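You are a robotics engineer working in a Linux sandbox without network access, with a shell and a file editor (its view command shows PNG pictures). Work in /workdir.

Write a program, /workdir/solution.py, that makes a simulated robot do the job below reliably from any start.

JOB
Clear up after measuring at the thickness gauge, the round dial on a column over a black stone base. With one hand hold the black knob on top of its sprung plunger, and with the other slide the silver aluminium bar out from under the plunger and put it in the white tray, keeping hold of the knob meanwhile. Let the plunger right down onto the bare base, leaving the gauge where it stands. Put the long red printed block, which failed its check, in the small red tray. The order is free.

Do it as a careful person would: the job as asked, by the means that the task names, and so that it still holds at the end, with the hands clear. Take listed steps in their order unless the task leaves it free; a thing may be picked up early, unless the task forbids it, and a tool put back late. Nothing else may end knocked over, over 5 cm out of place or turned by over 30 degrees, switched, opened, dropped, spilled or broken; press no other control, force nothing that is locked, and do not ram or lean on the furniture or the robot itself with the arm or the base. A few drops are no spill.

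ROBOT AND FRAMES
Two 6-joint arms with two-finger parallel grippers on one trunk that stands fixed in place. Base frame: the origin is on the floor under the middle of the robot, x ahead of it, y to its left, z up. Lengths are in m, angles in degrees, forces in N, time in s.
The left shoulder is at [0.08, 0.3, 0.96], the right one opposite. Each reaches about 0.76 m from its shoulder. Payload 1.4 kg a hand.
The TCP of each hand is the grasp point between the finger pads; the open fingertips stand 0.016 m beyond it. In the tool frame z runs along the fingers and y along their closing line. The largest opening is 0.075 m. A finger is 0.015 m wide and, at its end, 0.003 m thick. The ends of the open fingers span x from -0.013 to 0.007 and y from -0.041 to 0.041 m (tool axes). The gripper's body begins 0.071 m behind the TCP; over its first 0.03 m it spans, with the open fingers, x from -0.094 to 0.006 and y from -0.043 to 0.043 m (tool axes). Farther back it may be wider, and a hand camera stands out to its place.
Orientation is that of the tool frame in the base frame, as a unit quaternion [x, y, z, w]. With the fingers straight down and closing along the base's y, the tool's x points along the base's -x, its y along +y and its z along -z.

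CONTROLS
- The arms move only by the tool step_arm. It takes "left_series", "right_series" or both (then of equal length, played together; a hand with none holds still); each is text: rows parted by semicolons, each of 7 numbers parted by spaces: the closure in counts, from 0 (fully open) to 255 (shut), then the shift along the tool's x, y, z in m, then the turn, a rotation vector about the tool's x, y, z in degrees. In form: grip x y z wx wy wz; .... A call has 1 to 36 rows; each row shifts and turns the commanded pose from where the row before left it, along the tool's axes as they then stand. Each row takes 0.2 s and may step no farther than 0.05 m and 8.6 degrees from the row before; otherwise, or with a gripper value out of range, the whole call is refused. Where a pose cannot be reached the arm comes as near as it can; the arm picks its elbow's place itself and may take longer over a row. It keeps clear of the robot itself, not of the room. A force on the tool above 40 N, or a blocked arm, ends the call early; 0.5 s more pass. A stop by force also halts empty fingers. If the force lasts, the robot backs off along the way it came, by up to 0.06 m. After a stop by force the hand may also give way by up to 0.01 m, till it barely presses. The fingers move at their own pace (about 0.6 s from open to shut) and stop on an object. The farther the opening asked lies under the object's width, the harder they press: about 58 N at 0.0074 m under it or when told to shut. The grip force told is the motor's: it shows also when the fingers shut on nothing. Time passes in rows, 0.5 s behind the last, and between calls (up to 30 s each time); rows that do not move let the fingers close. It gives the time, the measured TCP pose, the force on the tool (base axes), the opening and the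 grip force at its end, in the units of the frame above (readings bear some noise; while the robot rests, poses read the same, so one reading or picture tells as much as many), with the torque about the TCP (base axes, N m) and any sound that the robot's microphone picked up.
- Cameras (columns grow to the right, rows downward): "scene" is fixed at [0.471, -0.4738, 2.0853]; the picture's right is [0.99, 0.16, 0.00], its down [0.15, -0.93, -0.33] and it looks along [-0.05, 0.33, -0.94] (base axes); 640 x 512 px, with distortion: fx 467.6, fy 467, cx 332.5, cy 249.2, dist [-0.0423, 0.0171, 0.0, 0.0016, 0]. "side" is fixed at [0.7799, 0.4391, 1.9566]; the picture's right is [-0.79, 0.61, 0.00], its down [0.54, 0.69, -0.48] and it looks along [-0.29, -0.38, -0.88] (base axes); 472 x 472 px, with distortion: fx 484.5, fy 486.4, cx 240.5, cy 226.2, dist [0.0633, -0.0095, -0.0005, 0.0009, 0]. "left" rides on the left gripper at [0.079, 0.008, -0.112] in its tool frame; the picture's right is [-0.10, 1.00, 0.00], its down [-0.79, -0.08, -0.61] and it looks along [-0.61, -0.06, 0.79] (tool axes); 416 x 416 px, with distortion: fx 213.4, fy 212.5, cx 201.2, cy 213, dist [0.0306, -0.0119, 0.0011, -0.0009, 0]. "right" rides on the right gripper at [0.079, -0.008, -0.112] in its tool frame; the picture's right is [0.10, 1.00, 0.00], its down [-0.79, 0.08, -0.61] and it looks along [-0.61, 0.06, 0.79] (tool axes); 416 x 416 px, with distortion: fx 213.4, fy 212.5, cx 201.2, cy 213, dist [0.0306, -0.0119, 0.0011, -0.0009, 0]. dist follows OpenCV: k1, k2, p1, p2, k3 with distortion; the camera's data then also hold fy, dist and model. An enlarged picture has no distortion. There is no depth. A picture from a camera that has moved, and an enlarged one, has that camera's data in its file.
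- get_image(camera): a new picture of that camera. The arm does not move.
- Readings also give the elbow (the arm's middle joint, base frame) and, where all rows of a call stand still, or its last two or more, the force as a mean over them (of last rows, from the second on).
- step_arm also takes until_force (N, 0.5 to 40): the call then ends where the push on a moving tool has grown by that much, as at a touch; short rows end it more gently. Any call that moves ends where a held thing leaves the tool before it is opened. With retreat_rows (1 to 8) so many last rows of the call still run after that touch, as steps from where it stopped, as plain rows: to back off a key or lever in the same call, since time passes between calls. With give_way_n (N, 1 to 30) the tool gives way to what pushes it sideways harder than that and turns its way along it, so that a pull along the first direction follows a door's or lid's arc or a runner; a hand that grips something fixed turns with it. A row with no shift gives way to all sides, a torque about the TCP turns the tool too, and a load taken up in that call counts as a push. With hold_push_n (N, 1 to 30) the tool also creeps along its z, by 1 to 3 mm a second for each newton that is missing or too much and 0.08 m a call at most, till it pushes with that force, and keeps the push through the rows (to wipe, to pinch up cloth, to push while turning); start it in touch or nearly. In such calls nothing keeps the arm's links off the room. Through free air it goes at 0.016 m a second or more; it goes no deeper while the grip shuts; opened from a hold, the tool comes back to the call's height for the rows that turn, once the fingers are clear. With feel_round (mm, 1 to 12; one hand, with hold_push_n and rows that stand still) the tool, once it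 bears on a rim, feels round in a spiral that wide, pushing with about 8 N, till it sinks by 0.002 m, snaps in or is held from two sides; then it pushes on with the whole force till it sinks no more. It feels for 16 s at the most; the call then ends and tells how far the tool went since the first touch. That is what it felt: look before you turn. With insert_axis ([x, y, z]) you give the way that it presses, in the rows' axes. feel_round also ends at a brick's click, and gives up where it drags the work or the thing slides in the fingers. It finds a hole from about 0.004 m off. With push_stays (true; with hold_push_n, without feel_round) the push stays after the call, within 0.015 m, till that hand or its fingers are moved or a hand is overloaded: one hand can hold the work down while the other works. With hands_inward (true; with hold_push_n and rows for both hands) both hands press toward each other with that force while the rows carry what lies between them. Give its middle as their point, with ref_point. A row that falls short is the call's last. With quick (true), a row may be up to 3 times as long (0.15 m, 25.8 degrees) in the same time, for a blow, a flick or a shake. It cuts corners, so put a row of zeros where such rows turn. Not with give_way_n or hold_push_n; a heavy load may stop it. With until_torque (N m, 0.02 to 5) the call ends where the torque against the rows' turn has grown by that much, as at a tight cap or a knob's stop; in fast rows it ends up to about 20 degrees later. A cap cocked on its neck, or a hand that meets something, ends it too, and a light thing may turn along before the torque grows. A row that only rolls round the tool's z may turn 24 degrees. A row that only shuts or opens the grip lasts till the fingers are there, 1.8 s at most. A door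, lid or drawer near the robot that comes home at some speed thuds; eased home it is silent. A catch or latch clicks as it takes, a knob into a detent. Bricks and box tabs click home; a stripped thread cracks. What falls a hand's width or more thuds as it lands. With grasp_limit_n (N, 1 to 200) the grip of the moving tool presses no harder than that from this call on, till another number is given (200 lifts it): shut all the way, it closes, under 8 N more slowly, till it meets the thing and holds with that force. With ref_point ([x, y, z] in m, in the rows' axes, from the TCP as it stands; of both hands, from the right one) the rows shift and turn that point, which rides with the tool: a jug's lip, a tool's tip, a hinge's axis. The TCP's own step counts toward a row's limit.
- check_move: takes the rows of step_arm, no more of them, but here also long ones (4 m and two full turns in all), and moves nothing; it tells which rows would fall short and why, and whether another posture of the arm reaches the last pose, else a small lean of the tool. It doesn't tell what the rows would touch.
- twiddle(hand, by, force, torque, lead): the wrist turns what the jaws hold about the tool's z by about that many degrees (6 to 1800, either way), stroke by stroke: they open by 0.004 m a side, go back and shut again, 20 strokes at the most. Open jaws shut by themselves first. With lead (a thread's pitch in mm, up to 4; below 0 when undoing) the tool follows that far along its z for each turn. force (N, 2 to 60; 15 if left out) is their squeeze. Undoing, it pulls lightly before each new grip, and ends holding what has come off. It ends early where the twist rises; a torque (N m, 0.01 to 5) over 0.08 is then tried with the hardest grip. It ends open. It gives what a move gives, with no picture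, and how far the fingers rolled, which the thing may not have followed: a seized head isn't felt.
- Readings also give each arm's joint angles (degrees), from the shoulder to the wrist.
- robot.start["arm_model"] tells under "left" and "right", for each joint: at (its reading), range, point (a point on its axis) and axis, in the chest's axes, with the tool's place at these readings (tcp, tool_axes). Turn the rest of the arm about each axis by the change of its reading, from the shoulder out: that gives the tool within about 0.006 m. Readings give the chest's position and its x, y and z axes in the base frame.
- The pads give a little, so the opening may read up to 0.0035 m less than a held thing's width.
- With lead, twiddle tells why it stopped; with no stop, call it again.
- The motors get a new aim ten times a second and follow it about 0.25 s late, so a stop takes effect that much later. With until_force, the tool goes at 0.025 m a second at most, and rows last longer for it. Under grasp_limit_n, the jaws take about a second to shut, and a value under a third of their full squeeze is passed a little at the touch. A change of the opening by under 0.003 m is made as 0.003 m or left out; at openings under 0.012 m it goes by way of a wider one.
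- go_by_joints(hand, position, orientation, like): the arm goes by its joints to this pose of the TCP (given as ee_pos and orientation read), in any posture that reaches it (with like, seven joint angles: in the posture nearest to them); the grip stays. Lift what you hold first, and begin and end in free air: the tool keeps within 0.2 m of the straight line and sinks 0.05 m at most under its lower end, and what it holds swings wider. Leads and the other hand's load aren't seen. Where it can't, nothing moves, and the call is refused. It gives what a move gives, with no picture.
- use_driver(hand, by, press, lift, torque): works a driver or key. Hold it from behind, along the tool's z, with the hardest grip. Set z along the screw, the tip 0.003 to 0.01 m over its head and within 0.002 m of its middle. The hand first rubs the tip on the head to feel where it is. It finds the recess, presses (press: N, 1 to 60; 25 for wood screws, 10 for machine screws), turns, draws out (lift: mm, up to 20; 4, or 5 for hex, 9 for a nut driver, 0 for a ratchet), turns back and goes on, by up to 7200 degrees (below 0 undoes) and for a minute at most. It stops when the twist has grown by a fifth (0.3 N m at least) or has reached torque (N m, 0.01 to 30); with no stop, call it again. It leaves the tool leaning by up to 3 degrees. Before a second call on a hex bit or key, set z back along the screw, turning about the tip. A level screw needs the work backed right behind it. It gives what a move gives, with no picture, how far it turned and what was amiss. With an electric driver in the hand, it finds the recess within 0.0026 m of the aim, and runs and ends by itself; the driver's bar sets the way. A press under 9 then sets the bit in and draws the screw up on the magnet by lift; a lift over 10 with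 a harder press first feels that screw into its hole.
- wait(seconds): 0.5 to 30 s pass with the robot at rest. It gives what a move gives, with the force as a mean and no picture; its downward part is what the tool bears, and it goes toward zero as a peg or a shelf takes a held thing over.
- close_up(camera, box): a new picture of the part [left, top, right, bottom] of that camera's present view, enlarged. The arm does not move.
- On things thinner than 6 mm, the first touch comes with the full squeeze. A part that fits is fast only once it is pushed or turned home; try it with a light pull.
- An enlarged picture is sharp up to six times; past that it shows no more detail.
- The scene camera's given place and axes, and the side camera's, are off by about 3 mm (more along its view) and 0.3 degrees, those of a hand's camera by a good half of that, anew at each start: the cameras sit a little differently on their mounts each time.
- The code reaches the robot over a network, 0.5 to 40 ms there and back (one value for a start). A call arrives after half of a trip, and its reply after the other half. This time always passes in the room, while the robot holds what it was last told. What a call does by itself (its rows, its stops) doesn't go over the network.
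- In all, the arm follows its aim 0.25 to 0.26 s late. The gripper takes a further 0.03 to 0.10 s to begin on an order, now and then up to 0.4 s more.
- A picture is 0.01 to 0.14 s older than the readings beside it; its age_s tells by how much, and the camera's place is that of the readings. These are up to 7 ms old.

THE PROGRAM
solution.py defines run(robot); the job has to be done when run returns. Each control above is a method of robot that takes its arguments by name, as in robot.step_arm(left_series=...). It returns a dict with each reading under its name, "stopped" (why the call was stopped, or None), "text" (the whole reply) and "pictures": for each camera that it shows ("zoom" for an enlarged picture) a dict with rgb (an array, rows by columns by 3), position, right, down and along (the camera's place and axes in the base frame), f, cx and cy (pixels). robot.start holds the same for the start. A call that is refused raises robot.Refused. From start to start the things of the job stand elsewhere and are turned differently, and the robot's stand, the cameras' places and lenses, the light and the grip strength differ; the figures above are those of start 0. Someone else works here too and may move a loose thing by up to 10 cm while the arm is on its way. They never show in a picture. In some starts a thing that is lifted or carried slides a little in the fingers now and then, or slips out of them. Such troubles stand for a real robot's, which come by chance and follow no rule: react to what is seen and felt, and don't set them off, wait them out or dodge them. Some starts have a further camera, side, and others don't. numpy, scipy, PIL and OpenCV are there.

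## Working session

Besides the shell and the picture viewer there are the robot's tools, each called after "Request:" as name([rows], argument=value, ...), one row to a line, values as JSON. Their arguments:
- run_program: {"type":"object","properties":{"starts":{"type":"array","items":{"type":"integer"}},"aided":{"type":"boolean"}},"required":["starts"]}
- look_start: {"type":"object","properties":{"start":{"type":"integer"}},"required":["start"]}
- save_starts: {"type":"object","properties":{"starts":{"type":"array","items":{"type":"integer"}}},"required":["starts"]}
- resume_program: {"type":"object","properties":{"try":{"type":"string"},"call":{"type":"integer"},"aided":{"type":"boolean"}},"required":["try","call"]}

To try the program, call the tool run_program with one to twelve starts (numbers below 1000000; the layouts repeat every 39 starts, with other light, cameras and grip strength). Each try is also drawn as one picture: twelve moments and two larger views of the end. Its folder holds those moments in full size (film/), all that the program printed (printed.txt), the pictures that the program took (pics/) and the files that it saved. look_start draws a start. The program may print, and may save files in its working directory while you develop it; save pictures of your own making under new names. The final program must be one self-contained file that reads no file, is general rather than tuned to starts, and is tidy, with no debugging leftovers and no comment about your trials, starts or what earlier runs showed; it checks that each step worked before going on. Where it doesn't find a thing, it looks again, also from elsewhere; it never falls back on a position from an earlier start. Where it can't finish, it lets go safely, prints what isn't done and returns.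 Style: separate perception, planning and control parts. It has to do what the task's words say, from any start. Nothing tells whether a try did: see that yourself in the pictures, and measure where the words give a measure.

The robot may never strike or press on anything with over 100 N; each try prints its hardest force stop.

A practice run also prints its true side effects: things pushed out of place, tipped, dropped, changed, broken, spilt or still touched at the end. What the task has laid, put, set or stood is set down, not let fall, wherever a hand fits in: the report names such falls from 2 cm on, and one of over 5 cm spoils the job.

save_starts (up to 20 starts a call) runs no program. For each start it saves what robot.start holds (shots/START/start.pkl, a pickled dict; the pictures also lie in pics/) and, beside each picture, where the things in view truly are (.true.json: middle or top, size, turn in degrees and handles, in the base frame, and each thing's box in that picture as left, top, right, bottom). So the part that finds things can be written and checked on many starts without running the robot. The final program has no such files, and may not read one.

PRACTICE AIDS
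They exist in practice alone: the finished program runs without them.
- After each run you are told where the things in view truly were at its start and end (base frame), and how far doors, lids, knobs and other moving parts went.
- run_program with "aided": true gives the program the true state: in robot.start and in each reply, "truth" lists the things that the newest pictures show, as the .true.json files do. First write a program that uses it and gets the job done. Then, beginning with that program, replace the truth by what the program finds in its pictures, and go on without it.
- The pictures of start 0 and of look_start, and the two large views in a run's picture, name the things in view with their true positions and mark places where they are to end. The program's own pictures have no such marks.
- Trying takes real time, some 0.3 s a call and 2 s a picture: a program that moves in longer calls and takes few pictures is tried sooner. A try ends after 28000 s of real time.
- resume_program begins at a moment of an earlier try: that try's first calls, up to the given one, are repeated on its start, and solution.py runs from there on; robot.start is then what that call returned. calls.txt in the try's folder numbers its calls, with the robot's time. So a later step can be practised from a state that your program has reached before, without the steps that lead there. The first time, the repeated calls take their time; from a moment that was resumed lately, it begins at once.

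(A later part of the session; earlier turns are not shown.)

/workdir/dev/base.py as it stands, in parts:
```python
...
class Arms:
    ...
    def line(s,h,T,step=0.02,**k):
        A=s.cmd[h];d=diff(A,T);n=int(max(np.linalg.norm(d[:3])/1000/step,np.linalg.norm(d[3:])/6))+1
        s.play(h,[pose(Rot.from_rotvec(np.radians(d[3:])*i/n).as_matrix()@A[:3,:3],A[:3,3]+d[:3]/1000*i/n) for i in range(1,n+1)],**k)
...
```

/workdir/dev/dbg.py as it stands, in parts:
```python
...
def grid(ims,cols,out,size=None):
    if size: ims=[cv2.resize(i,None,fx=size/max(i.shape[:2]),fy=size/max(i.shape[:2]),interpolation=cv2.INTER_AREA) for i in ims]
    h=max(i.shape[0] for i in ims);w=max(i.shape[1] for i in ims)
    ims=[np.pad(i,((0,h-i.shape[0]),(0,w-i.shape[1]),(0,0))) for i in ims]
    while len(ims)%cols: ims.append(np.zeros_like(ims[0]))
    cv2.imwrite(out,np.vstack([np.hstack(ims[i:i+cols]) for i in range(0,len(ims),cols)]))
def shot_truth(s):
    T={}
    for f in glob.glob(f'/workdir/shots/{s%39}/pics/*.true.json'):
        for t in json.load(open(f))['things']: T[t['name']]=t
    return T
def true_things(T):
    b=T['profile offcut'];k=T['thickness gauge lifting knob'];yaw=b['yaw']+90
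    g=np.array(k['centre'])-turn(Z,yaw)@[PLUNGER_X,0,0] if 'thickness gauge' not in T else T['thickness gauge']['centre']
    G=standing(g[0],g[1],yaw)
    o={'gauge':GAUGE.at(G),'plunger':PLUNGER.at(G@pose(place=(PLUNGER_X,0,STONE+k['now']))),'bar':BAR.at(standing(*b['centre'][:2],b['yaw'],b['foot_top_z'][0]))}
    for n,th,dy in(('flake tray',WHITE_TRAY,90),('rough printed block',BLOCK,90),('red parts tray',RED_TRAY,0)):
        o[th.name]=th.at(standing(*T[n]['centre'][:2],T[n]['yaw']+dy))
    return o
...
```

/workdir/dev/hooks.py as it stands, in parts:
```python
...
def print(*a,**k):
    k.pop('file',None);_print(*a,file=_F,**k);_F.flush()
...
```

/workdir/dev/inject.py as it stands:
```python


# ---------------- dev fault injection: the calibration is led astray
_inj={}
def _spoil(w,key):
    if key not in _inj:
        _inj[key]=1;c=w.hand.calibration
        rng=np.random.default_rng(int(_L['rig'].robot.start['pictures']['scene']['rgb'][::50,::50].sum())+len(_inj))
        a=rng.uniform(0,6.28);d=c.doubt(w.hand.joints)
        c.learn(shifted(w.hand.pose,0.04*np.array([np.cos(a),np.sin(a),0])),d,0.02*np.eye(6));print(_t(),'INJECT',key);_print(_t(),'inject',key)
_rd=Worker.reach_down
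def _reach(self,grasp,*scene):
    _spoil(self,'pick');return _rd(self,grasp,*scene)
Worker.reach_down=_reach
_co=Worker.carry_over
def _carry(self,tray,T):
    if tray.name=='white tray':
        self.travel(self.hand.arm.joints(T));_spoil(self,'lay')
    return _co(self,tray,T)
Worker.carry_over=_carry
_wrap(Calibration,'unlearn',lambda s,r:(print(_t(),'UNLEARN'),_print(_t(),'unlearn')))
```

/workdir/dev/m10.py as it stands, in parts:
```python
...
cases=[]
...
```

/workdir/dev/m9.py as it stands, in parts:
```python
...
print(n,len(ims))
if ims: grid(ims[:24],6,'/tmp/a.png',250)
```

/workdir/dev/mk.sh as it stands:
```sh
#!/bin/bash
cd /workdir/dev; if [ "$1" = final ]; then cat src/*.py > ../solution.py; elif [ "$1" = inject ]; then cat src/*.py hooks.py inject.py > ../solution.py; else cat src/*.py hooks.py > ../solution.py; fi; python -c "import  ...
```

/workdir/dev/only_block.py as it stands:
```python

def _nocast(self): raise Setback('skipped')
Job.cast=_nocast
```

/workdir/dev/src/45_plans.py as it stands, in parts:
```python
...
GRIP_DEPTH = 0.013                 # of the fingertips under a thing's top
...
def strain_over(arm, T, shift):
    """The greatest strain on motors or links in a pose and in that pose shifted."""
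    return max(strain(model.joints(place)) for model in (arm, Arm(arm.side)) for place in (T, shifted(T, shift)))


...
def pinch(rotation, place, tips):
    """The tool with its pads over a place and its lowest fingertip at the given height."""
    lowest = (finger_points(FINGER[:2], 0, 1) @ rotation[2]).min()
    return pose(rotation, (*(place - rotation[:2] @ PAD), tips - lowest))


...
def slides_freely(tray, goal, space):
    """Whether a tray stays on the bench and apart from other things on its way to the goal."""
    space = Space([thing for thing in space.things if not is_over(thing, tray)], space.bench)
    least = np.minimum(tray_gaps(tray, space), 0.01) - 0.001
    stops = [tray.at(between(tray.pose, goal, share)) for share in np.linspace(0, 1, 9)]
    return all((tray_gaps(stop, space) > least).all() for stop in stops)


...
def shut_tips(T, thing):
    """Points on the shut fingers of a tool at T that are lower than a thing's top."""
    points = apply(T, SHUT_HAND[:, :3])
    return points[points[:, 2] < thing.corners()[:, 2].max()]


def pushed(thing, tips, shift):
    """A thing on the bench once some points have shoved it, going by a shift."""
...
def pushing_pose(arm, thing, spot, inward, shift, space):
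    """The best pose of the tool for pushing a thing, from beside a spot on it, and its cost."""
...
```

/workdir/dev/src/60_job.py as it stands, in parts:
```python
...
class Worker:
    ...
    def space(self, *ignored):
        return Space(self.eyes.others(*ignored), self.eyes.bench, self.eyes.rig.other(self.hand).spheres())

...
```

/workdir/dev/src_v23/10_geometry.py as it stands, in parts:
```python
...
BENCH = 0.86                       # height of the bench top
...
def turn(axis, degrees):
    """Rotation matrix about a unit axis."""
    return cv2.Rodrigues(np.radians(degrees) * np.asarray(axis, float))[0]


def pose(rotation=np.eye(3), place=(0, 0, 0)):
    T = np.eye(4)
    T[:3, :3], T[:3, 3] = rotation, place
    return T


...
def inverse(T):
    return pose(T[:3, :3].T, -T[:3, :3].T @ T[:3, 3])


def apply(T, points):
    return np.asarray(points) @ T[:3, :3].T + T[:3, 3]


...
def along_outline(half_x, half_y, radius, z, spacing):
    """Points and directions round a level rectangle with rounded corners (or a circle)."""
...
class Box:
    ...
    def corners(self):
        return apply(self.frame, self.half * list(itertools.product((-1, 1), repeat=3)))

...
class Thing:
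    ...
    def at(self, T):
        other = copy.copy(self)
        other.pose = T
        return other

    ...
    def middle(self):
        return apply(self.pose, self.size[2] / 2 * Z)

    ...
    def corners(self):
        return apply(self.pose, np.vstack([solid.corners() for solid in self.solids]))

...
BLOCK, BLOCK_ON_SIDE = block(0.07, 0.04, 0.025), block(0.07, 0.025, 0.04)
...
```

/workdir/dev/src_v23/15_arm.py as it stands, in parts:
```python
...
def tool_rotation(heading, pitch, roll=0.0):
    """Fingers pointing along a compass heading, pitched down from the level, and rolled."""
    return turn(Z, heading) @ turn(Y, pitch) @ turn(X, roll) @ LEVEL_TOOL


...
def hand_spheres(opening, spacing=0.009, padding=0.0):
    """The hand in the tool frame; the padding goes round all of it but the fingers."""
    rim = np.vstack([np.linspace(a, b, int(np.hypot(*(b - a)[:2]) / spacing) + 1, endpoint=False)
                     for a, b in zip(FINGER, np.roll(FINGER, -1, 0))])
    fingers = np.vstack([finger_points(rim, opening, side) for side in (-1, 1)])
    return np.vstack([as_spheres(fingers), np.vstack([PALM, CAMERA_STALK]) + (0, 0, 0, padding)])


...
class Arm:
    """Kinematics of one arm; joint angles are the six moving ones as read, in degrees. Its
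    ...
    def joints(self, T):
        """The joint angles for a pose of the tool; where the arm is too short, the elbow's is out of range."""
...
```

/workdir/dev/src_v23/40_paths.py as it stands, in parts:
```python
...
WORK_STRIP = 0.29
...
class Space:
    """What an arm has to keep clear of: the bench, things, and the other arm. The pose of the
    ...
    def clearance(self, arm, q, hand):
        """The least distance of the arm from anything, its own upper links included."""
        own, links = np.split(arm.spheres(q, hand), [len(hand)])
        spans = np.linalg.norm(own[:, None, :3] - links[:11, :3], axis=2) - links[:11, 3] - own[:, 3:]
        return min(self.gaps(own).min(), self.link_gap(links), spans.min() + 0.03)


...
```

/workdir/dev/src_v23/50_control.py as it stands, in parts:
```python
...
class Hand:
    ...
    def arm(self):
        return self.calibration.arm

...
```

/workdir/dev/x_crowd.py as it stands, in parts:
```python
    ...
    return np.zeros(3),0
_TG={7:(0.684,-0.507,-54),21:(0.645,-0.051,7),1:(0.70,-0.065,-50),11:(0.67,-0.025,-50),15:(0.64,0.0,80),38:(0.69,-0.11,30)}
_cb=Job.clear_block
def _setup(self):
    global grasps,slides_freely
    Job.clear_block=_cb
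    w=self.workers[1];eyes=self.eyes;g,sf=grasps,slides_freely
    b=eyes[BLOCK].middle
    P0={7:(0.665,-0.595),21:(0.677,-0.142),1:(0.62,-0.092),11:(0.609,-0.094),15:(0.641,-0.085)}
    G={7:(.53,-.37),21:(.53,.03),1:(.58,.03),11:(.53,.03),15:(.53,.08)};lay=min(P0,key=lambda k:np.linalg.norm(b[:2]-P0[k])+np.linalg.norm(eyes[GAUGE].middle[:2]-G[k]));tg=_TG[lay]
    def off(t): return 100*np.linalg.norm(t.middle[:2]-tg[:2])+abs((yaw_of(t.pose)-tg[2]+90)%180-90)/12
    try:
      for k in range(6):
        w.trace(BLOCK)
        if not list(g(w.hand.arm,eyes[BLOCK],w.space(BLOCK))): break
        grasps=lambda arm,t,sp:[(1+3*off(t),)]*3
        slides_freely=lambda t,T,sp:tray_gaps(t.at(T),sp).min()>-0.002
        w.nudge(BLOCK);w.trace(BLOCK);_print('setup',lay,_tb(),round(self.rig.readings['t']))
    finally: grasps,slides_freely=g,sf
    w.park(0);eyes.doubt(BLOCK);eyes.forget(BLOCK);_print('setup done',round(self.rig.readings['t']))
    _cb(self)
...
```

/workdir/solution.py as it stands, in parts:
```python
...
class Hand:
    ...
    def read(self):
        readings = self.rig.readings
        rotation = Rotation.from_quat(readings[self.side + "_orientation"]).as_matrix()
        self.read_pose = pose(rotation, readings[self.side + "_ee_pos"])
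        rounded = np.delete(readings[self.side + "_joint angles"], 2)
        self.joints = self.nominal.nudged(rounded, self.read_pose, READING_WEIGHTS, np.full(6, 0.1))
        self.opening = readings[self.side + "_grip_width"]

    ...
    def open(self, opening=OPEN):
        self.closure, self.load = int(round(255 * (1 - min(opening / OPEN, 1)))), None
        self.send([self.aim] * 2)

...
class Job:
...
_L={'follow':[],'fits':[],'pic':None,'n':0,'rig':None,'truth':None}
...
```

```bash
cd /workdir/dev; export OMP_NUM_THREADS=1; grep -n "^BLOCK\|^WORK_STRIP\|^GAUGE\|^PAD\|^RED_TRAY\|^BAR" src/*.py; cat > m11.py <<'E'
from m10 import *
import matplotlib; matplotlib.use('Agg'); import matplotlib.pyplot as plt
fig,ax=plt.subplots(2,3,figsize=(18,12));ax=ax.ravel()
def poly(a,t,c,lw=1):
    h=t.size[:2]/2;p=apply(t.pose,[(h[0],h[1],0),(-h[0],h[1],0),(-h[0],-h[1],0),(h[0],-h[1],0),(h[0],h[1],0)]);a.plot(-p[:,1],p[:,0],c,lw=lw)
for a,i in zip(ax,(2,3,4,6,7,8)):
    s,T=cases[i]
    th=true_things(shot_truth(s));bench=th['gauge'].pose@pose(place=-0.08*X)
    thing=BLOCK.at(T);others=[t for k,t in th.items() if k!='block'];space=Space(others,bench);arm=Arm('right')
    for o in others: poly(a,o,'k')
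    poly(a,thing,'r',3);n=[0,0,0,0]
    for edge in along_outline(*thing.size[:2] / 2, 0.002, thing.size[2] - GRIP_DEPTH, 0.017):
        spot, inward = apply(thing.pose, edge[:3]), thing.pose[:3, :3] @ np.cross(Z, edge[3:])
        for angle, length in itertools.product((0, -30, 30), (0.03, 0.05)):
            shift = length * turn(Z, angle) @ inward
            P, cost = pushing_pose(arm, thing, spot, inward, shift, space);n[0]+=1
            if P is not None:
                o=pushed(thing, shut_tips(P, thing), shift);n[1]+=1
                depth = apply(inverse(space.bench), o.corners())[:, 0].max()
                ok=(depth<WORK_STRIP,slides_freely(thing,o.pose,space));n[2]+=ok[0];n[3]+=ok[1]
                a.arrow(-spot[1],spot[0],-shift[1],shift[0],color='g' if all(ok) else 'm',width=0.0003);poly(a,o,'g' if all(ok) else 'm',0.3)
    ang=np.radians(np.linspace(-60,60,50))
    for r in (0.6,0.65,0.7): a.plot(-(arm.root[1]+r*np.sin(ang)),arm.root[0]+r*np.cos(ang),'b:',lw=.5)
    a.plot([-arm.root[1],-thing.middle[1]],[arm.root[0],thing.middle[0]],'b',lw=.5)
    for d in (0,WORK_STRIP):
        e=apply(bench,[(d,-1,0),(d,1,0)]);a.plot(-e[:,1],e[:,0],'c')
    a.set_aspect('equal');a.set_xlim(-thing.middle[1]-.2,-thing.middle[1]+.2);a.set_ylim(thing.middle[0]-.27,thing.middle[0]+.13);a.set_title(str((s,n)))
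plt.tight_layout();plt.savefig('/tmp/a.png',dpi=70)
E
PYTHONPATH=.:$PYTHONPATH python m11.py
```

```text
src/10_geometry.py:353:GAUGE = Thing("gauge", "black", (0.16, 0.11, 0.23), [
src/10_geometry.py:365:BAR = slotted_bar(0.12, 0.02)
src/10_geometry.py:366:BLOCK, BLOCK_ON_SIDE = block(0.07, 0.04, 0.025), block(0.07, 0.025, 0.04)
src/10_geometry.py:369:RED_TRAY = tray("red tray", "red", (0.08, 0.056, 0.026), TRAY_WALL, 0.0057, 0.0022, True)
src/15_arm.py:12:PAD = np.array([-0.002, 0, 0.008])                             # middle of the fingers' ends
src/40_paths.py:10:WORK_STRIP = 0.29
src/45_plans.py:12:PAD_SPAN = 0.027                   # length over which a slanting finger lies against a thingTraceback (most recent call last):
  File "/workdir/dev/m11.py", line 2, in <module>
    import matplotlib; matplotlib.use('Agg'); import matplotlib.pyplot as plt
    ^^^^^^^^^^^^^^^^^
ModuleNotFoundError: No module named 'matplotlib'
```

```bash
cd /workdir/dev; export OMP_NUM_THREADS=1; cat > m11.py <<'E'
from m10 import *
ims=[]
for i in (2,3,4,6,7,8):
    s,T=cases[i]
    im=np.full((520,520,3),255,np.uint8)
    th=true_things(shot_truth(s));bench=th['gauge'].pose@pose(place=-0.08*X)
    thing=BLOCK.at(T);others=[t for k,t in th.items() if k!='block'];space=Space(others,bench);arm=Arm('right')
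    def px(p): p=np.asarray(p);return np.stack([260-(p[...,1]-thing.middle[1])*1600,170-(p[...,0]-thing.middle[0])*1600],-1).astype(np.int32)
    def poly(t,c,lw=1):
        h=t.size[:2]/2;cv2.polylines(im,[px(apply(t.pose,[(h[0],h[1],0),(-h[0],h[1],0),(-h[0],-h[1],0),(h[0],-h[1],0)]))],True,c,lw,cv2.LINE_AA)
    for o in others: poly(o,(0,0,0))
    n=[0,0,0,0]
    for edge in along_outline(*thing.size[:2] / 2, 0.002, thing.size[2] - GRIP_DEPTH, 0.017):
        spot, inward = apply(thing.pose, edge[:3]), thing.pose[:3, :3] @ np.cross(Z, edge[3:])
        for angle, length in itertools.product((0, -30, 30), (0.03, 0.05)):
            shift = length * turn(Z, angle) @ inward
            P, cost = pushing_pose(arm, thing, spot, inward, shift, space);n[0]+=1
            if P is not None:
                o=pushed(thing, shut_tips(P, thing), shift);n[1]+=1
                depth = apply(inverse(space.bench), o.corners())[:, 0].max()
                ok=(depth<WORK_STRIP,slides_freely(thing,o.pose,space));n[2]+=int(ok[0]);n[3]+=int(ok[1]);c=(0,160,0) if all(ok) else (200,0,200)
                cv2.arrowedLine(im,px(spot).tolist(),px(spot+shift).tolist(),c,1);poly(o,c)
    poly(thing,(255,0,0),2)
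    ang=np.radians(np.linspace(-60,60,50))
    for r in (0.6,0.65,0.7): cv2.polylines(im,[px(arm.root[:2]+r*np.c_[np.cos(ang),np.sin(ang)])],False,(150,150,255),1)
    cv2.line(im,px(arm.root).tolist(),px(thing.middle).tolist(),(150,150,255))
    for d in (0,WORK_STRIP): cv2.polylines(im,[px(apply(bench,[(d,-1,0),(d,1,0)]))],False,(0,200,200))
    cv2.putText(im,str((s,n)),(5,20),0,.6,(0,0,0));ims.append(im)
grid(ims,3,'/tmp/a.png',520)
E
PYTHONPATH=.:$PYTHONPATH python m11.py
```

```text
(no output)
```

View /tmp/a.png

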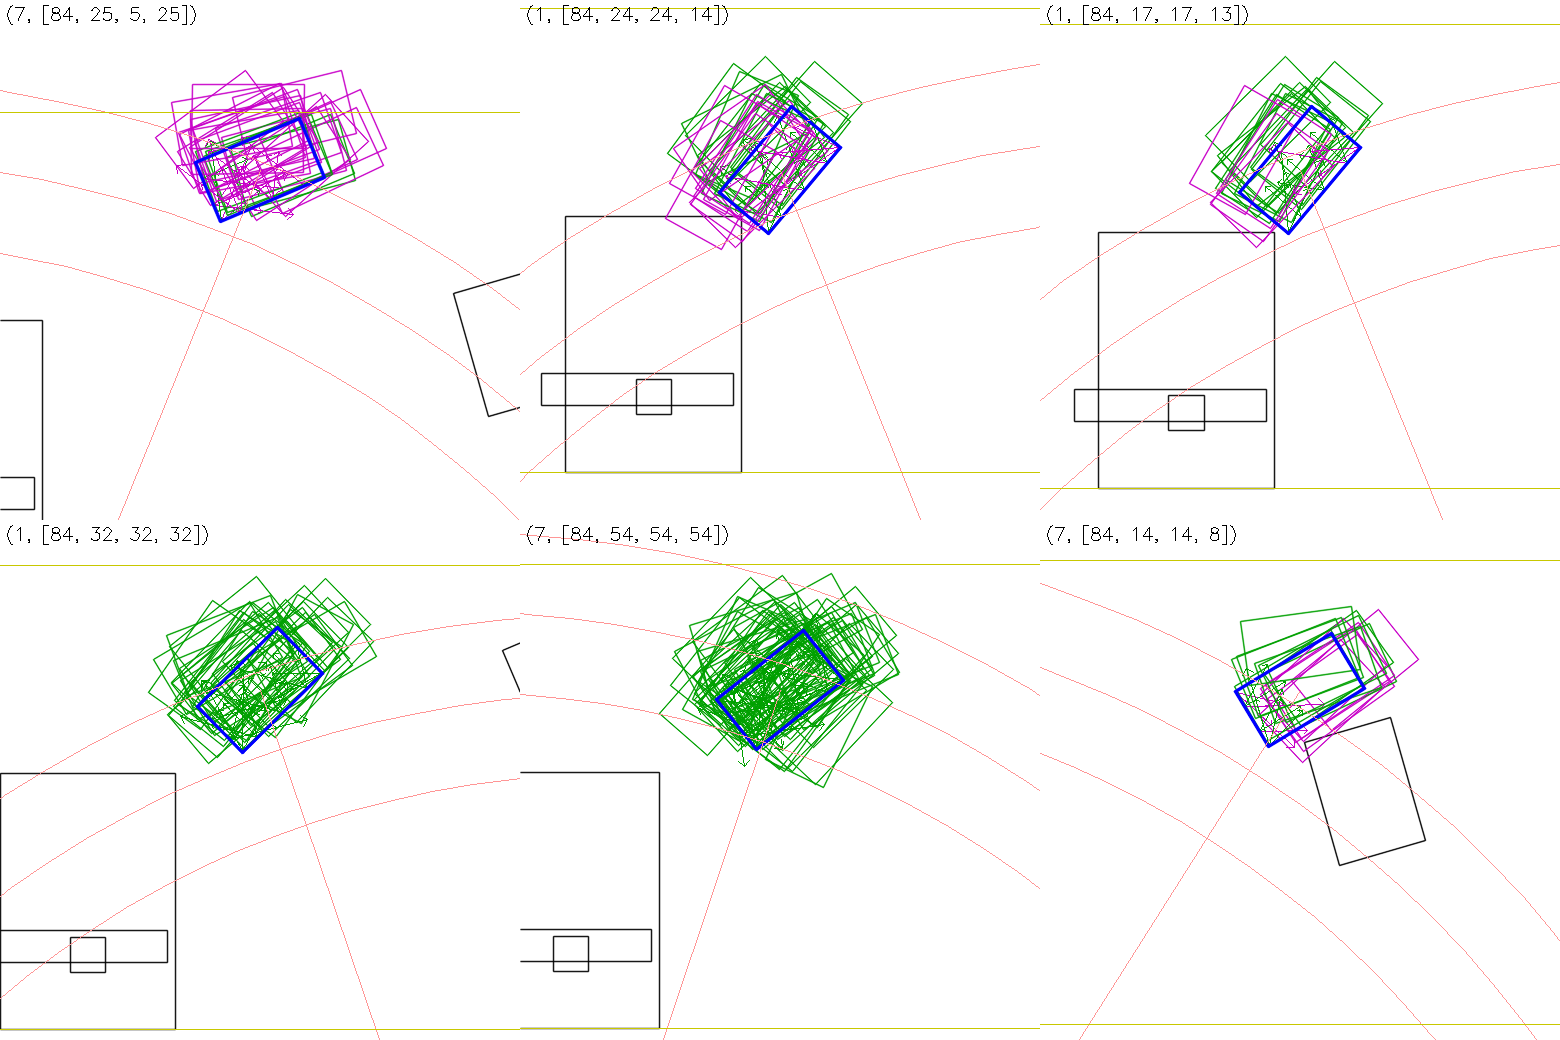

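```bash
cd /workdir/dev; export OMP_NUM_THREADS=1; cat src/15_arm.py | sed -n 1,144p; sed -n 1,75p src/40_paths.py; cat > m12.py <<'E'
from dbg import *
arm=Arm('right');bench=pose(place=(0.45,0,BENCH));sp=Space([],bench)
for pitch in range(0,60,5):
    ok=[]
    for d in np.arange(0.55,0.8,0.002):
        T=pinch(tool_rotation(0,pitch),arm.root[:2]+(d,0),BENCH+0.012)
        s=strain_over(arm,T,0.04*Z)
        if s<np.inf: ok.append((round(d,3),round(s,1),round(sp.clearance(arm,arm.joints(T),hand_spheres(0.06,0.005,0.004)),4)))
    print(pitch,ok[-1:] ,ok[-6:-5],ok[:1])
E
PYTHONPATH=.:$PYTHONPATH python m12.py
```

```text
# ======================================================================================
# Geometry: the arms
# ======================================================================================

JOINT_LOW = np.array([-148, -88, 15, -88, 2, -118.0])          # the elbow's: just short of straight
JOINT_HIGH = np.array([173, 118, 175, 88, 178, 118.0])
UPPER_ARM, FOREARM, WRIST = np.array([0, 0, 0.264]), np.array([0.245, 0, 0.06]), np.array([0.074, 0, 0])
SHOULDER_OFFSET = 0.02
WRIST_TO_TCP = np.array([0.044, 0, 0.1663])
LEVEL_TOOL = np.array([[0, 0, 1.0], [0, 1, 0], [-1, 0, 0]])    # fingers ahead, camera below
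OPEN = 0.075
PAD = np.array([-0.002, 0, 0.008])                             # middle of the fingers' ends

# A finger's outline in the tool frame: x, z and its thickness there.
FINGER = 0.001 * np.array([(-9, 16, 3), (6, 16, 3), (7, 0, 5.5), (8, -10, 8), (9, -25, 15), (12, -42, 18),
                           (10, -70, 20), (-40, -70, 20), (-90, -70, 12), (-88, -55, 10), (-64, -45, 9),
                           (-44, -31, 7), (-31, -18, 5), (-16, 6, 4)])
# The rest of the hand as spheres in the tool frame: x, y, z and radius.
PALM = 0.001 * np.array([(x, y, -82, 12) for x in (-83, -50, -17) for y in (-40, -14, 14, 40)]
                        + [(-44, 0, z, 32) for z in (-112, -138, -166)] + [(-86, 0, -105, 17)])
CAMERA_STALK = 0.001 * np.array([(x, 0, -123, 12) for x in (0, 20, 40, 60)]
                                + [(90, y, -123, 16) for y in (-9, 9)])
# The open fingers as a hand's camera sees them.
SILHOUETTE = 0.001 * np.array([(4.9, 52, -25.6), (5.6, 45, -10.5), (5.7, 40.1, 15.8), (5.3, 37.7, 15.6),
                               (-5, 37.6, 15.6), (-15.9, 37.8, 4.4), (-32.7, 38.4, -18.1)])
FINGERS = Thing("fingers", "black", (0, 0, 0), [Wire(SILHOUETTE * (1, side, 1)) for side in (-1, 1)])


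def tool_rotation(heading, pitch, roll=0.0):
    """Fingers pointing along a compass heading, pitched down from the level, and rolled."""
    return turn(Z, heading) @ turn(Y, pitch) @ turn(X, roll) @ LEVEL_TOOL


def heading_and_pitch(T):
    """Of a tool whose fingers close along a level line."""
    ahead = np.cross(T[:3, 1], Z)
    return np.degrees([np.arctan2(ahead[1], ahead[0]), np.arctan2(-T[2, 2], T[:3, 2] @ ahead)])


def backed(T, distance):
    """A pose of such a tool moved level, against its heading."""
    return shifted(T, distance * np.cross(Z, T[:3, 1]))


def finger_points(outline, opening, side):
    """The inner and outer face of one finger in the tool frame."""
    x, z, thickness = outline.T
    return np.vstack([np.stack([x, side * (opening / 2 + out * thickness), z], 1) for out in (0, 1)])


def as_spheres(points):
    return np.pad(points, ((0, 0), (0, 1)))


def hand_spheres(opening, spacing=0.009, padding=0.0):
    """The hand in the tool frame; the padding goes round all of it but the fingers."""
    rim = np.vstack([np.linspace(a, b, int(np.hypot(*(b - a)[:2]) / spacing) + 1, endpoint=False)
                     for a, b in zip(FINGER, np.roll(FINGER, -1, 0))])
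    fingers = np.vstack([finger_points(rim, opening, side) for side in (-1, 1)])
    return np.vstack([as_spheres(fingers), np.vstack([PALM, CAMERA_STALK]) + (0, 0, 0, padding)])


def carried(T, spheres):
    return np.hstack([apply(T, spheres[:, :3]), spheres[:, 3:]])


class Arm:
    """Kinematics of one arm; joint angles are the six moving ones as read, in degrees. Its
    errors are the six joints' offsets, a shift of the whole arm and a turn of the tool."""

    def __init__(self, side, errors=np.zeros(12)):
        self.side, self.errors = side, errors
        self.mirror = -1 if side == "left" else 1
        self.root = np.array([0.06, -0.3 * self.mirror, 0.96]) + errors[6:9]
        self.skew = turn(errors[9:], 1)

    def links(self, q):
        """Shoulder, elbow, the wrist's two joints, the wrist motor's axis, and the tool's pose."""
        q = q + self.errors[:6]
        R = turn(Z, self.mirror * q[0])
        shoulder = self.root + SHOULDER_OFFSET * R[:, 0]
        elbow = shoulder + R @ turn(Y, q[1]) @ UPPER_ARM
        bend = elbow + R @ turn(Y, q[1] + q[2] - 90) @ FOREARM
        R = R @ turn(Y, q[1] + q[2] + q[3] - 90)
        wrist = bend + R @ WRIST
        tool = R @ turn(Z, self.mirror * (90 - q[4])) @ turn(X, self.mirror * q[5]) @ LEVEL_TOOL
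        return shoulder, elbow, bend, wrist, R[:, 2], pose(tool @ self.skew, wrist + tool @ WRIST_TO_TCP)

    def tool(self, q):
        return self.links(q)[-1]

    def joints(self, T):
        """The joint angles for a pose of the tool; where the arm is too short, the elbow's is out of range."""
        tool = T[:3, :3] @ self.skew.T
        wrist = T[:3, 3] - tool @ WRIST_TO_TCP - self.root
        heading = np.degrees(np.arctan2(wrist[1], wrist[0]))
        N = turn(Z, -heading) @ tool @ LEVEL_TOOL.T
        pitch, swing = np.arctan2(-N[2, 0], N[0, 0]), np.arcsin(np.clip(N[1, 0], -1, 1))
        out = np.hypot(*wrist[:2]) - SHOULDER_OFFSET - WRIST[0] * np.cos(pitch)
        up = wrist[2] + WRIST[0] * np.sin(pitch)
        a, b = np.linalg.norm(UPPER_ARM), np.linalg.norm(FOREARM)
        cosine = (out * out + up * up - a * a - b * b) / (2 * a * b)
        fold = np.arccos(np.clip(cosine, -1, 1)) - max(cosine - 1, 0)
        lean = np.arctan2(out, up) - np.arctan2(b * np.sin(fold), a + b * np.cos(fold))
        elbow = fold + np.arctan2(FOREARM[2], FOREARM[0])
        q = np.degrees([0, lean, elbow, pitch - lean - elbow + np.pi / 2, np.pi / 2 - self.mirror * swing,
                        self.mirror * np.arctan2(-N[1, 2], N[1, 1])])
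        q[0] = self.mirror * heading
        return q - self.errors[:6]

    def link_angles(self, q):
        """The angles at which the links truly stand while the motors read q."""
        return Arm(self.side).joints(self.tool(q))

    def nudged(self, q, goal, weights, steps):
        """Joint angles near q that bring the tool closer to a goal. The weights rate what it
        misses the goal by, the steps are changes of the joints that count as much."""
        def miss(angles):
            return weights @ np.concatenate(difference(self.tool(angles), goal))

        now = miss(q)
        slopes = np.array([(now - miss(q + 0.1 * step)) / 0.1 for step in np.diag(steps)]).T
        return q + steps * np.linalg.solve(slopes.T @ slopes + np.eye(6), slopes.T @ now)

    def heading_to(self, point):
        return np.degrees(np.arctan2(*(point - self.root)[1::-1]))

    def link_spheres(self, q):
        """Spheres round the arm from the shoulder to the wrist."""
        shoulder, elbow, bend, wrist, motor, _ = self.links(q)
        centres = np.vstack([np.linspace(shoulder, elbow, 6), np.linspace(elbow, bend, 7)[1:],
                             (bend + wrist) / 2, wrist + 0.056 * motor])
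        return np.hstack([centres, np.array([[0.045] * 4 + [0.055] * 4 + [0.042] * 4 + [0.042, 0.04]]).T])

    def spheres(self, q, hand):
        """Spheres round the whole arm; hand holds those of the hand, in the tool frame."""
        return np.vstack([carried(self.tool(q), hand), self.link_spheres(q)])


def joint_room(q):
    """Degrees left to the nearest end of a joint's range."""
    return -np.inf if q is None else min((q - JOINT_LOW).min(), (JOINT_HIGH - q).min())


# ======================================================================================
# Planning: free space and paths
# ======================================================================================

REST = np.array([0, -15, 110, 55, 90, 0.0])
LEAST_REACH = 0.24                 # of the TCP from the shoulder, where the hand is level with the robot's chest
LINK_MARGIN = 0.012                # by which the links, which no camera watches, may be nearer to a thing than thought
# In the frame of the bench's front edge: the bench, and the room behind the strip that is worked
# on, which is left to small parts and to machines.
WORK_STRIP = 0.29
FURNITURE = Thing("furniture", None, (3, 3, 0), [Box((0, 1), (-1.2, 1.2), (-BENCH, 0))])
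BACK_OF_BENCH = Thing("back of the bench", None, (3, 3, 0), [
    Box((WORK_STRIP, 1), (-1.2, 1.2), (0, 0.045)), Box((0.4, 1), (-1.2, 1.2), (0, 0.5))])


class Space:
    """What an arm has to keep clear of: the bench, things, and the other arm. The pose of the
    bench's front edge may still be unknown."""

    def __init__(self, things, bench, other=None):
        self.things, self.bench = things, bench
        self.fixed = [] if bench is None else [FURNITURE.at(bench), BACK_OF_BENCH.at(bench)]
        self.other = None if other is None else other[other[:, 3] > 0]

    def including(self, thing):
        return Space(self.things + [thing], self.bench, self.other)

    def raised(self, height):
        """The same, with the things also standing higher up."""
        higher = [thing.at(shifted(thing.pose, height * Z)) for thing in self.things]
        return Space(self.things + higher, self.bench, self.other)

    def gaps(self, spheres, margin=0.0):
        """How far each sphere is from anything; from the things on the bench, less a margin."""
        centres, radii = spheres[:, :3], spheres[:, 3]
        gaps = np.min([thing.distance(centres) for thing in self.fixed] or [centres[:, 2] - BENCH], axis=0)
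        for thing in self.things:
            near = np.linalg.norm(centres - thing.middle, axis=1) < np.linalg.norm(thing.size) / 2 + 0.1
            if near.any():
                gaps[near] = np.minimum(gaps[near], thing.distance(centres[near]) - margin)
        if self.other is not None:
            spans = np.linalg.norm(centres[:, None] - self.other[:, :3], axis=2) - self.other[:, 3]
            gaps = np.minimum(gaps, spans.min(1))
        return gaps - radii

    def link_gap(self, links):
        return self.gaps(links[3:], LINK_MARGIN).min()

    def clearance(self, arm, q, hand):
        """The least distance of the arm from anything, its own upper links included."""
        own, links = np.split(arm.spheres(q, hand), [len(hand)])
        spans = np.linalg.norm(own[:, None, :3] - links[:11, :3], axis=2) - links[:11, 3] - own[:, 3:]
        return min(self.gaps(own).min(), self.link_gap(links), spans.min() + 0.03)


def at_rest(swing):
    """The arm drawn back, with its first joint at this angle."""
    return REST + (swing, 0, 0, 0, 0, 0)


def passable(arm, ends, hand, space, margin):
    """A test for the postures on a way: they keep the margin, or less where they are near an
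    end that itself lies closer to things."""
    gaps = [(arm.tool(q), space.clearance(arm, q, hand)) for q in ends]

    def allowed(q):
        if joint_room(q) < min(1.5, *map(joint_room, ends)):
            return False
        T = arm.tool(q)
        least = min(margin, *(0.7 * gap - 0.001 + 0.12 * apart(T, end)[0] for end, gap in gaps))
        return space.clearance(arm, q, hand) >= least

    return allowed


0 [(np.float64(0.782), np.float64(4.9), np.float64(-0.092))] [(np.float64(0.772), np.float64(0.4), np.float64(-0.092))] [(np.float64(0.55), np.float64(0.6), np.float64(-0.049))]
5 [(np.float64(0.778), np.float64(3.9), np.float64(-0.0796))] [(np.float64(0.768), np.float64(0.4), np.float64(-0.0796))] [(np.float64(0.55), np.float64(0.2), np.float64(-0.0415))]
10 [(np.float64(0.77), np.float64(3.7), np.float64(-0.0666))] [(np.float64(0.76), np.float64(0.4), np.float64(-0.0666))] [(np.float64(0.55), np.float64(0.1), np.float64(-0.035))]
15 [(np.float64(0.76), np.float64(6.6), np.float64(-0.0532))] [(np.float64(0.75), np.float64(0.4), np.float64(-0.0532))] [(np.float64(0.55), np.float64(0.1), np.float64(-0.0297))]
20 [(np.float64(0.746), np.float64(2.8), np.float64(-0.0394))] [(np.float64(0.736), np.float64(0.4), np.float64(-0.0394))] [(np.float64(0.55), np.float64(0.1), np.float64(-0.0254))]
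25 [(np.float64(0.732), np.float64(10.9), np.float64(-0.0254))] [(np.float64(0.722), np.float64(0.5), np.float64(-0.0254))] [(np.float64(0.55), np.float64(0.1), np.float64(-0.0224))]
30 [(np.float64(0.714), np.float64(4.3), np.float64(-0.0217))] [(np.float64(0.704), np.float64(0.4), np.float64(-0.0217))] [(np.float64(0.55), np.float64(0.1), np.float64(-0.0112))]
35 [(np.float64(0.694), np.float64(2.4), np.float64(-0.0212))] [(np.float64(0.684), np.float64(0.4), np.float64(-0.0146))] [(np.float64(0.55), np.float64(0.1), np.float64(0.0029))]
40 [(np.float64(0.674), np.float64(3.4), np.float64(-0.0046))] [(np.float64(0.664), np.float64(0.4), np.float64(0.0054))] [(np.float64(0.55), np.float64(0.1), np.float64(0.012))]
45 [(np.float64(0.652), np.float64(3.0), np.float64(0.012))] [(np.float64(0.642), np.float64(0.4), np.float64(0.012))] [(np.float64(0.55), np.float64(0.1), np.float64(0.012))]
50 [(np.float64(0.63), np.float64(5.5), np.float64(0.012))] [(np.float64(0.62), np.float64(0.5), np.float64(0.012))] [(np.float64(0.55), np.float64(0.1), np.float64(0.012))]
55 [(np.float64(0.606), np.float64(3.2), np.float64(0.012))] [(np.float64(0.596), np.float64(0.5), np.float64(0.012))] [(np.float64(0.55), np.float64(0.1), np.float64(0.012))]
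```

```bash
cd /workdir/dev; python - <<'E'
s=open('x_crowd.py').read()
s=s.replace("    Job.clear_block=_cb\n","    if _L.get('set'): return _cb(self)\n    _L['set']=1\n")
s=s.replace("7:(0.684,-0.507,-54)","7:(0.675,-0.52,-60)")
open('x_crowd.py','w').write(s)
E
./mk.sh; cat x_crowd.py only_block.py >> ../solution.py
```

```text
3008 ../solution.py
```

Request:
run_program(starts=[2039,2043,2088,2074], aided=true)

```text
start 2039: the program ran to its end; ended at 184 s after 143 calls; force stops 0; side effects: none; picture: runs/072_start2039/film.png
truly, at the start (base frame, m): thickness gauge lifting knob middle [0.497, 0.03, 1.087], slid to 0.0195 (shut 0.0, open 0.04); profile offcut middle [0.502, 0.04, 0.91], turned -90.0 degrees; flake tray middle [0.629, 0.212, 0.88], turned -33.0 degrees; rough printed block middle [0.609, -0.094, 0.872], turned 47.0 degrees; red parts tray middle [0.568, -0.402, 0.873], turned -78.0 degrees; thickness gauge middle [0.53, 0.03, 0.975], turned -90.0 degrees; thickness gauge zero button middle [0.48, 0.03, 1.003], slid to -0.0 (shut 0.0, open 0.003); assembly bench prints drawer middle [0.646, -0.42, 0.745], slid to 0.0 (shut 0.0, open 0.33); assembly bench fittings drawer middle [0.646, 0.13, 0.745], slid to 0.0 (shut 0.0, open 0.33); thickness gauge power switch middle [0.56, 0.03, 1.037], turned to -12.0 degrees (shut -12.0, open 12.0); printed gear middle [0.76, 0.32, 0.869], turned -90.0 degrees; ribbon roll middle [0.78, -0.29, 0.881], turned -90.0 degrees; battery cell middle [0.765, -0.41, 0.869], turned -90.0 degrees; ribbon roll middle [0.78, -0.2, 0.881], turned -90.0 degrees; printed knob middle [0.75, -0.12, 0.871], turned -90.0 degrees; printed housing middle [0.78, 0.41, 0.869], turned -90.0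 degrees
truly, at the end (base frame, m): thickness gauge lifting knob middle [0.497, 0.031, 1.087], slid to 0.0195 (shut 0.0, open 0.04); profile offcut middle [0.502, 0.04, 0.91], turned -89.0 degrees; flake tray middle [0.629, 0.212, 0.88], turned -33.0 degrees; rough printed block middle [0.563, -0.403, 0.876], turned 12.0 degrees; red parts tray middle [0.568, -0.402, 0.873], turned -78.0 degrees; thickness gauge zero button middle [0.48, 0.031, 1.003], slid to -0.0 (shut 0.0, open 0.003); assembly bench prints drawer middle [0.646, -0.42, 0.745], slid to 0.0 (shut 0.0, open 0.33)
truly, parts that move: thickness gauge lifting knob slides from 0 (shut) to 40 (open) mm: 19.5 at the start, 19.5 to 19.5 on the way, 19.5 at the end; thickness gauge zero button slides from 0 (shut) to 3 (open) mm: -0 at the start, -0 to -0 on the way, -0 at the end; assembly bench prints drawer slides from 0 (shut) to 330 (open) mm: 0 at the start, 0 to 0 on the way, 0 at the end; assembly bench fittings drawer slides from 0 (shut) to 330 (open) mm: 0 at the start, 0 to 0 on the way, 0 at the end; thickness gauge power switch turns from -12 (shut) to 12 (open) degrees: -12 at the start, -12 to -12 on the way, -12 at the end; second printed roller bearing slides from 0 (shut) to 6 (open) mm: 0 at the start, 0 to 0 on the way, 0 at the end; cell tester cradle spring contact slides from 0 (shut) to 5 (open) mm: -0 at the start, -0 to -0 on the way, -0 at the end
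setup 11 (array([ 0.636, -0.06 ,  0.872]), 58.0) 45
setup 11 (array([ 0.661, -0.033,  0.872]), 34.0) 89
setup done 94
  95.8 the block or the red tray is out of reach
 167.9 skipped
NOT DONE clearing the gauge skipped

start 2043: the program ran to its end; ended at 162 s after 160 calls; force stops 0; side effects: none; picture: runs/072_start2043/film.png
truly, at the start (base frame, m): thickness gauge lifting knob middle [0.497, 0.08, 1.087], slid to 0.0195 (shut 0.0, open 0.04); profile offcut middle [0.502, 0.09, 0.91], turned -90.0 degrees; flake tray middle [0.526, 0.38, 0.88], turned 68.0 degrees; rough printed block middle [0.641, -0.085, 0.872], turned 30.0 degrees; red parts tray middle [0.546, -0.327, 0.873], turned -75.0 degrees; thickness gauge middle [0.53, 0.08, 0.975], turned -90.0 degrees; thickness gauge zero button middle [0.48, 0.08, 1.003], slid to -0.0 (shut 0.0, open 0.003); assembly bench prints drawer middle [0.646, -0.37, 0.745], slid to 0.0 (shut 0.0, open 0.33); assembly bench fittings drawer middle [0.646, 0.18, 0.745], slid to 0.0 (shut 0.0, open 0.33); thickness gauge power switch middle [0.56, 0.08, 1.037], turned to -12.0 degrees (shut -12.0, open 12.0); printed gear middle [0.76, 0.37, 0.869], turned -90.0 degrees; battery cell middle [0.765, -0.36, 0.869], turned -90.0 degrees; ribbon roll middle [0.78, -0.24, 0.881], turned -90.0 degrees; printed bracket middle [0.75, 0.12, 0.877], turned -90.0 degrees; first printed roller bearing middle [0.79, 0.28, 0.879], slid to 0.0 (shut 0.0, open 0.006); printed roller middle [0.79, 0.28, 0.868], turned -90.0 degrees
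truly, at the end (base frame, m): thickness gauge lifting knob middle [0.497, 0.08, 1.087], slid to 0.0195 (shut 0.0, open 0.04); profile offcut middle [0.502, 0.09, 0.91], turned -90.0 degrees; flake tray middle [0.526, 0.38, 0.88], turned 68.0 degrees; rough printed block middle [0.549, -0.326, 0.876], turned 15.0 degrees; red parts tray middle [0.546, -0.327, 0.873], turned -75.0 degrees; thickness gauge zero button middle [0.48, 0.08, 1.003], slid to -0.0 (shut 0.0, open 0.003); thickness gauge middle [0.53, 0.08, 0.975], turned -90.0 degrees; thickness gauge power switch middle [0.56, 0.08, 1.037], turned to -12.0 degrees (shut -12.0, open 12.0); assembly bench prints drawer middle [0.646, -0.37, 0.745], slid to 0.0 (shut 0.0, open 0.33)
truly, parts that move: thickness gauge lifting knob slides from 0 (shut) to 40 (open) mm: 19.5 at the start, 19.5 to 19.5 on the way, 19.5 at the end; thickness gauge zero button slides from 0 (shut) to 3 (open) mm: -0 at the start, -0 to -0 on the way, -0 at the end; assembly bench prints drawer slides from 0 (shut) to 330 (open) mm: 0 at the start, 0 to 0 on the way, 0 at the end; assembly bench fittings drawer slides from 0 (shut) to 330 (open) mm: 0 at the start, 0 to 0 on the way, 0 at the end; thickness gauge power switch turns from -12 (shut) to 12 (open) degrees: -12 at the start, -12 to -12 on the way, -12 at the end; first printed roller bearing slides from 0 (shut) to 6 (open) mm: 0 at the start, 0 to 0 on the way, 0 at the end; second printed roller bearing slides from 0 (shut) to 6 (open) mm: 0 at the start, 0 to 0 on the way, 0 at the end; cell tester cradle spring contact slides from 0 (shut) to 5 (open) mm: -0 at the start, -0 to -0 on the way, -0 at the end
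setup 15 (array([ 0.632, -0.051,  0.872]), 20.0) 43
setup 15 (array([ 0.633, -0.015,  0.872]), 9.0) 74
setup done 78
  80.0 the block or the red tray is out of reach
 155.4 skipped
NOT DONE clearing the gauge skipped

start 2088: the program ran to its end; ended at 251 s after 216 calls; force stops 0; side effects: none; picture: runs/072_start2088/film.png
truly, at the start (base frame, m): thickness gauge lifting knob middle [0.497, 0.03, 1.087], slid to 0.0195 (shut 0.0, open 0.04); profile offcut middle [0.502, 0.04, 0.91], turned -90.0 degrees; flake tray middle [0.554, 0.409, 0.88], turned -83.0 degrees; rough printed block middle [0.677, -0.142, 0.872], turned -79.0 degrees; red parts tray middle [0.67, -0.318, 0.873], turned 160.0 degrees; thickness gauge middle [0.53, 0.03, 0.975], turned -90.0 degrees; thickness gauge zero button middle [0.48, 0.03, 1.003], slid to -0.0 (shut 0.0, open 0.003); assembly bench prints drawer middle [0.646, -0.42, 0.745], slid to 0.0 (shut 0.0, open 0.33); assembly bench fittings drawer middle [0.646, 0.13, 0.745], slid to 0.0 (shut 0.0, open 0.33); thickness gauge power switch middle [0.56, 0.03, 1.037], turned to -12.0 degrees (shut -12.0, open 12.0); printed gear middle [0.76, 0.32, 0.869], turned -90.0 degrees; ribbon roll middle [0.78, -0.29, 0.881], turned -90.0 degrees; battery cell middle [0.765, -0.41, 0.869], turned -90.0 degrees; printed housing middle [0.78, 0.41, 0.869], turned -90.0 degrees; ribbon roll middle [0.78, -0.2, 0.881], turned -90.0 degrees; printed knob middle [0.75, -0.12, 0.871], turned -90.0 degrees
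truly, at the end (base frame, m): thickness gauge lifting knob middle [0.497, 0.03, 1.087], slid to 0.0195 (shut 0.0, open 0.04); profile offcut middle [0.502, 0.04, 0.91], turned -90.0 degrees; flake tray middle [0.554, 0.409, 0.88], turned -83.0 degrees; rough printed block middle [0.664, -0.321, 0.876], turned -107.0 degrees; red parts tray middle [0.665, -0.317, 0.873], turned 162.0 degrees; thickness gauge zero button middle [0.48, 0.03, 1.003], slid to -0.0 (shut 0.0, open 0.003); assembly bench prints drawer middle [0.646, -0.42, 0.745], slid to 0.0 (shut 0.0, open 0.33)
truly, parts that move: thickness gauge lifting knob slides from 0 (shut) to 40 (open) mm: 19.5 at the start, 19.5 to 19.5 on the way, 19.5 at the end; thickness gauge zero button slides from 0 (shut) to 3 (open) mm: -0 at the start, -0 to -0 on the way, -0 at the end; assembly bench prints drawer slides from 0 (shut) to 330 (open) mm: 0 at the start, 0 to 0 on the way, 0 at the end; assembly bench fittings drawer slides from 0 (shut) to 330 (open) mm: 0 at the start, 0 to 0 on the way, 0 at the end; thickness gauge power switch turns from -12 (shut) to 12 (open) degrees: -12 at the start, -12 to -12 on the way, -12 at the end; second printed roller bearing slides from 0 (shut) to 6 (open) mm: 0 at the start, 0 to 0 on the way, 0 at the end; tag printer print button slides from 0 (shut) to 3 (open) mm: -0 at the start, -0 to -0 on the way, -0 at the end; tag printer power switch turns from -12 (shut) to 12 (open) degrees: -12 at the start, -12 to -12 on the way, -12 at the end
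setup 21 (array([ 0.674, -0.103,  0.872]), -85.0) 45
setup 21 (array([ 0.664, -0.073,  0.872]), -81.0) 76
setup 21 (array([ 0.659, -0.057,  0.872]), -83.0) 102
setup 21 (array([ 0.659, -0.056,  0.872]), -83.0) 132
setup 21 (array([ 0.66 , -0.055,  0.872]), -83.0) 161
setup 21 (array([ 0.66 , -0.054,  0.872]), -83.0) 192
setup done 196
 243.5 skipped
NOT DONE clearing the gauge skipped

start 2074: the program ran to its end; ended at 207 s after 140 calls; force stops 0; side effects: none; picture: runs/072_start2074/film.png
truly, at the start (base frame, m): thickness gauge lifting knob middle [0.497, -0.37, 1.087], slid to 0.0195 (shut 0.0, open 0.04); profile offcut middle [0.502, -0.36, 0.91], turned -90.0 degrees; flake tray middle [0.656, -0.219, 0.88], turned 177.0 degrees; rough printed block middle [0.665, -0.595, 0.872], turned -144.0 degrees; red parts tray middle [0.596, -0.72, 0.873], turned -164.0 degrees; assembly bench swatches drawer middle [0.646, 0.28, 0.745], slid to 0.0 (shut 0.0, open 0.33); flexible printed bumper middle [0.75, 0.32, 0.87]; flexible printed bumper middle [0.75, 0.22, 0.87]; thickness gauge zero button middle [0.48, -0.37, 1.003], slid to -0.0 (shut 0.0, open 0.003); thickness gauge middle [0.53, -0.37, 0.975], turned -90.0 degrees; spool rewinder crank middle [0.835, 0.287, 0.934], turned to 0.0 degrees (shut 0.0, open 360.0); printed housing middle [0.79, 0.1, 0.869], turned -90.0 degrees
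truly, at the end (base frame, m): thickness gauge lifting knob middle [0.497, -0.37, 1.087], slid to 0.0195 (shut 0.0, open 0.04); profile offcut middle [0.502, -0.36, 0.91], turned -90.0 degrees; flake tray middle [0.656, -0.219, 0.88], turned 177.0 degrees; rough printed block middle [0.699, -0.576, 0.872], turned -157.0 degrees; red parts tray middle [0.596, -0.72, 0.873], turned -164.0 degrees; thickness gauge zero button middle [0.48, -0.37, 1.003], slid to -0.0 (shut 0.0, open 0.003); thickness gauge power switch middle [0.56, -0.37, 1.037], turned to -12.0 degrees (shut -12.0, open 12.0); thickness gauge middle [0.53, -0.37, 0.975], turned -90.0 degrees
truly, parts that move: thickness gauge lifting knob slides from 0 (shut) to 40 (open) mm: 19.5 at the start, 19.5 to 19.5 on the way, 19.5 at the end; assembly bench swatches drawer slides from 0 (shut) to 330 (open) mm: 0 at the start, 0 to 0 on the way, 0 at the end; thickness gauge zero button slides from 0 (shut) to 3 (open) mm: -0 at the start, -0 to -0 on the way, -0 at the end; spool rewinder crank turns from 0 (shut) to 360 (open) degrees: 0 at the start, 0 to 0 on the way, 0 at the end; thickness gauge power switch turns from -12 (shut) to 12 (open) degrees: -12 at the start, -12 to -12 on the way, -12 at the end; assembly bench fittings drawer slides from 0 (shut) to 330 (open) mm: 0 at the start, 0 to 0 on the way, 0 at the end; assembly bench prints drawer slides from 0 (shut) to 330 (open) mm: 0 at the start, 0 to 0 on the way, 0 at the end
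setup 7 (array([ 0.688, -0.572,  0.872]), -152.0) 53
setup 7 (array([ 0.699, -0.576,  0.872]), -157.0) 91
setup done 100
 102.0 the block or the red tray is out of reach
 110.3 the block is out of reach
 110.3 the block or the red tray is out of reach
 116.5 the block is out of reach
 116.5 the block or the red tray is out of reach
 122.7 the block is out of reach
 122.7 the block or the red tray is out of reach
 128.6 the block is out of reach
 141.9 the block or the red tray is out of reach
 149.7 the block is out of reach
 149.7 the block or the red tray is out of reach
 156.0 the block is out of reach
 169.4 the block or the red tray is out of reach
 177.7 the block is out of reach
 177.7 the block or the red tray is out of reach
 183.8 the block is out of reach
 183.8 the block or the red tray is out of reach
 190.3 the block is out of reach
 190.3 the block or the red tray is out of reach
 197.2 the block is out of reach
NOT DONE putting the block in the red tray the block is out of reach
 197.2 skipped
NOT DONE clearing the gauge skipped
```

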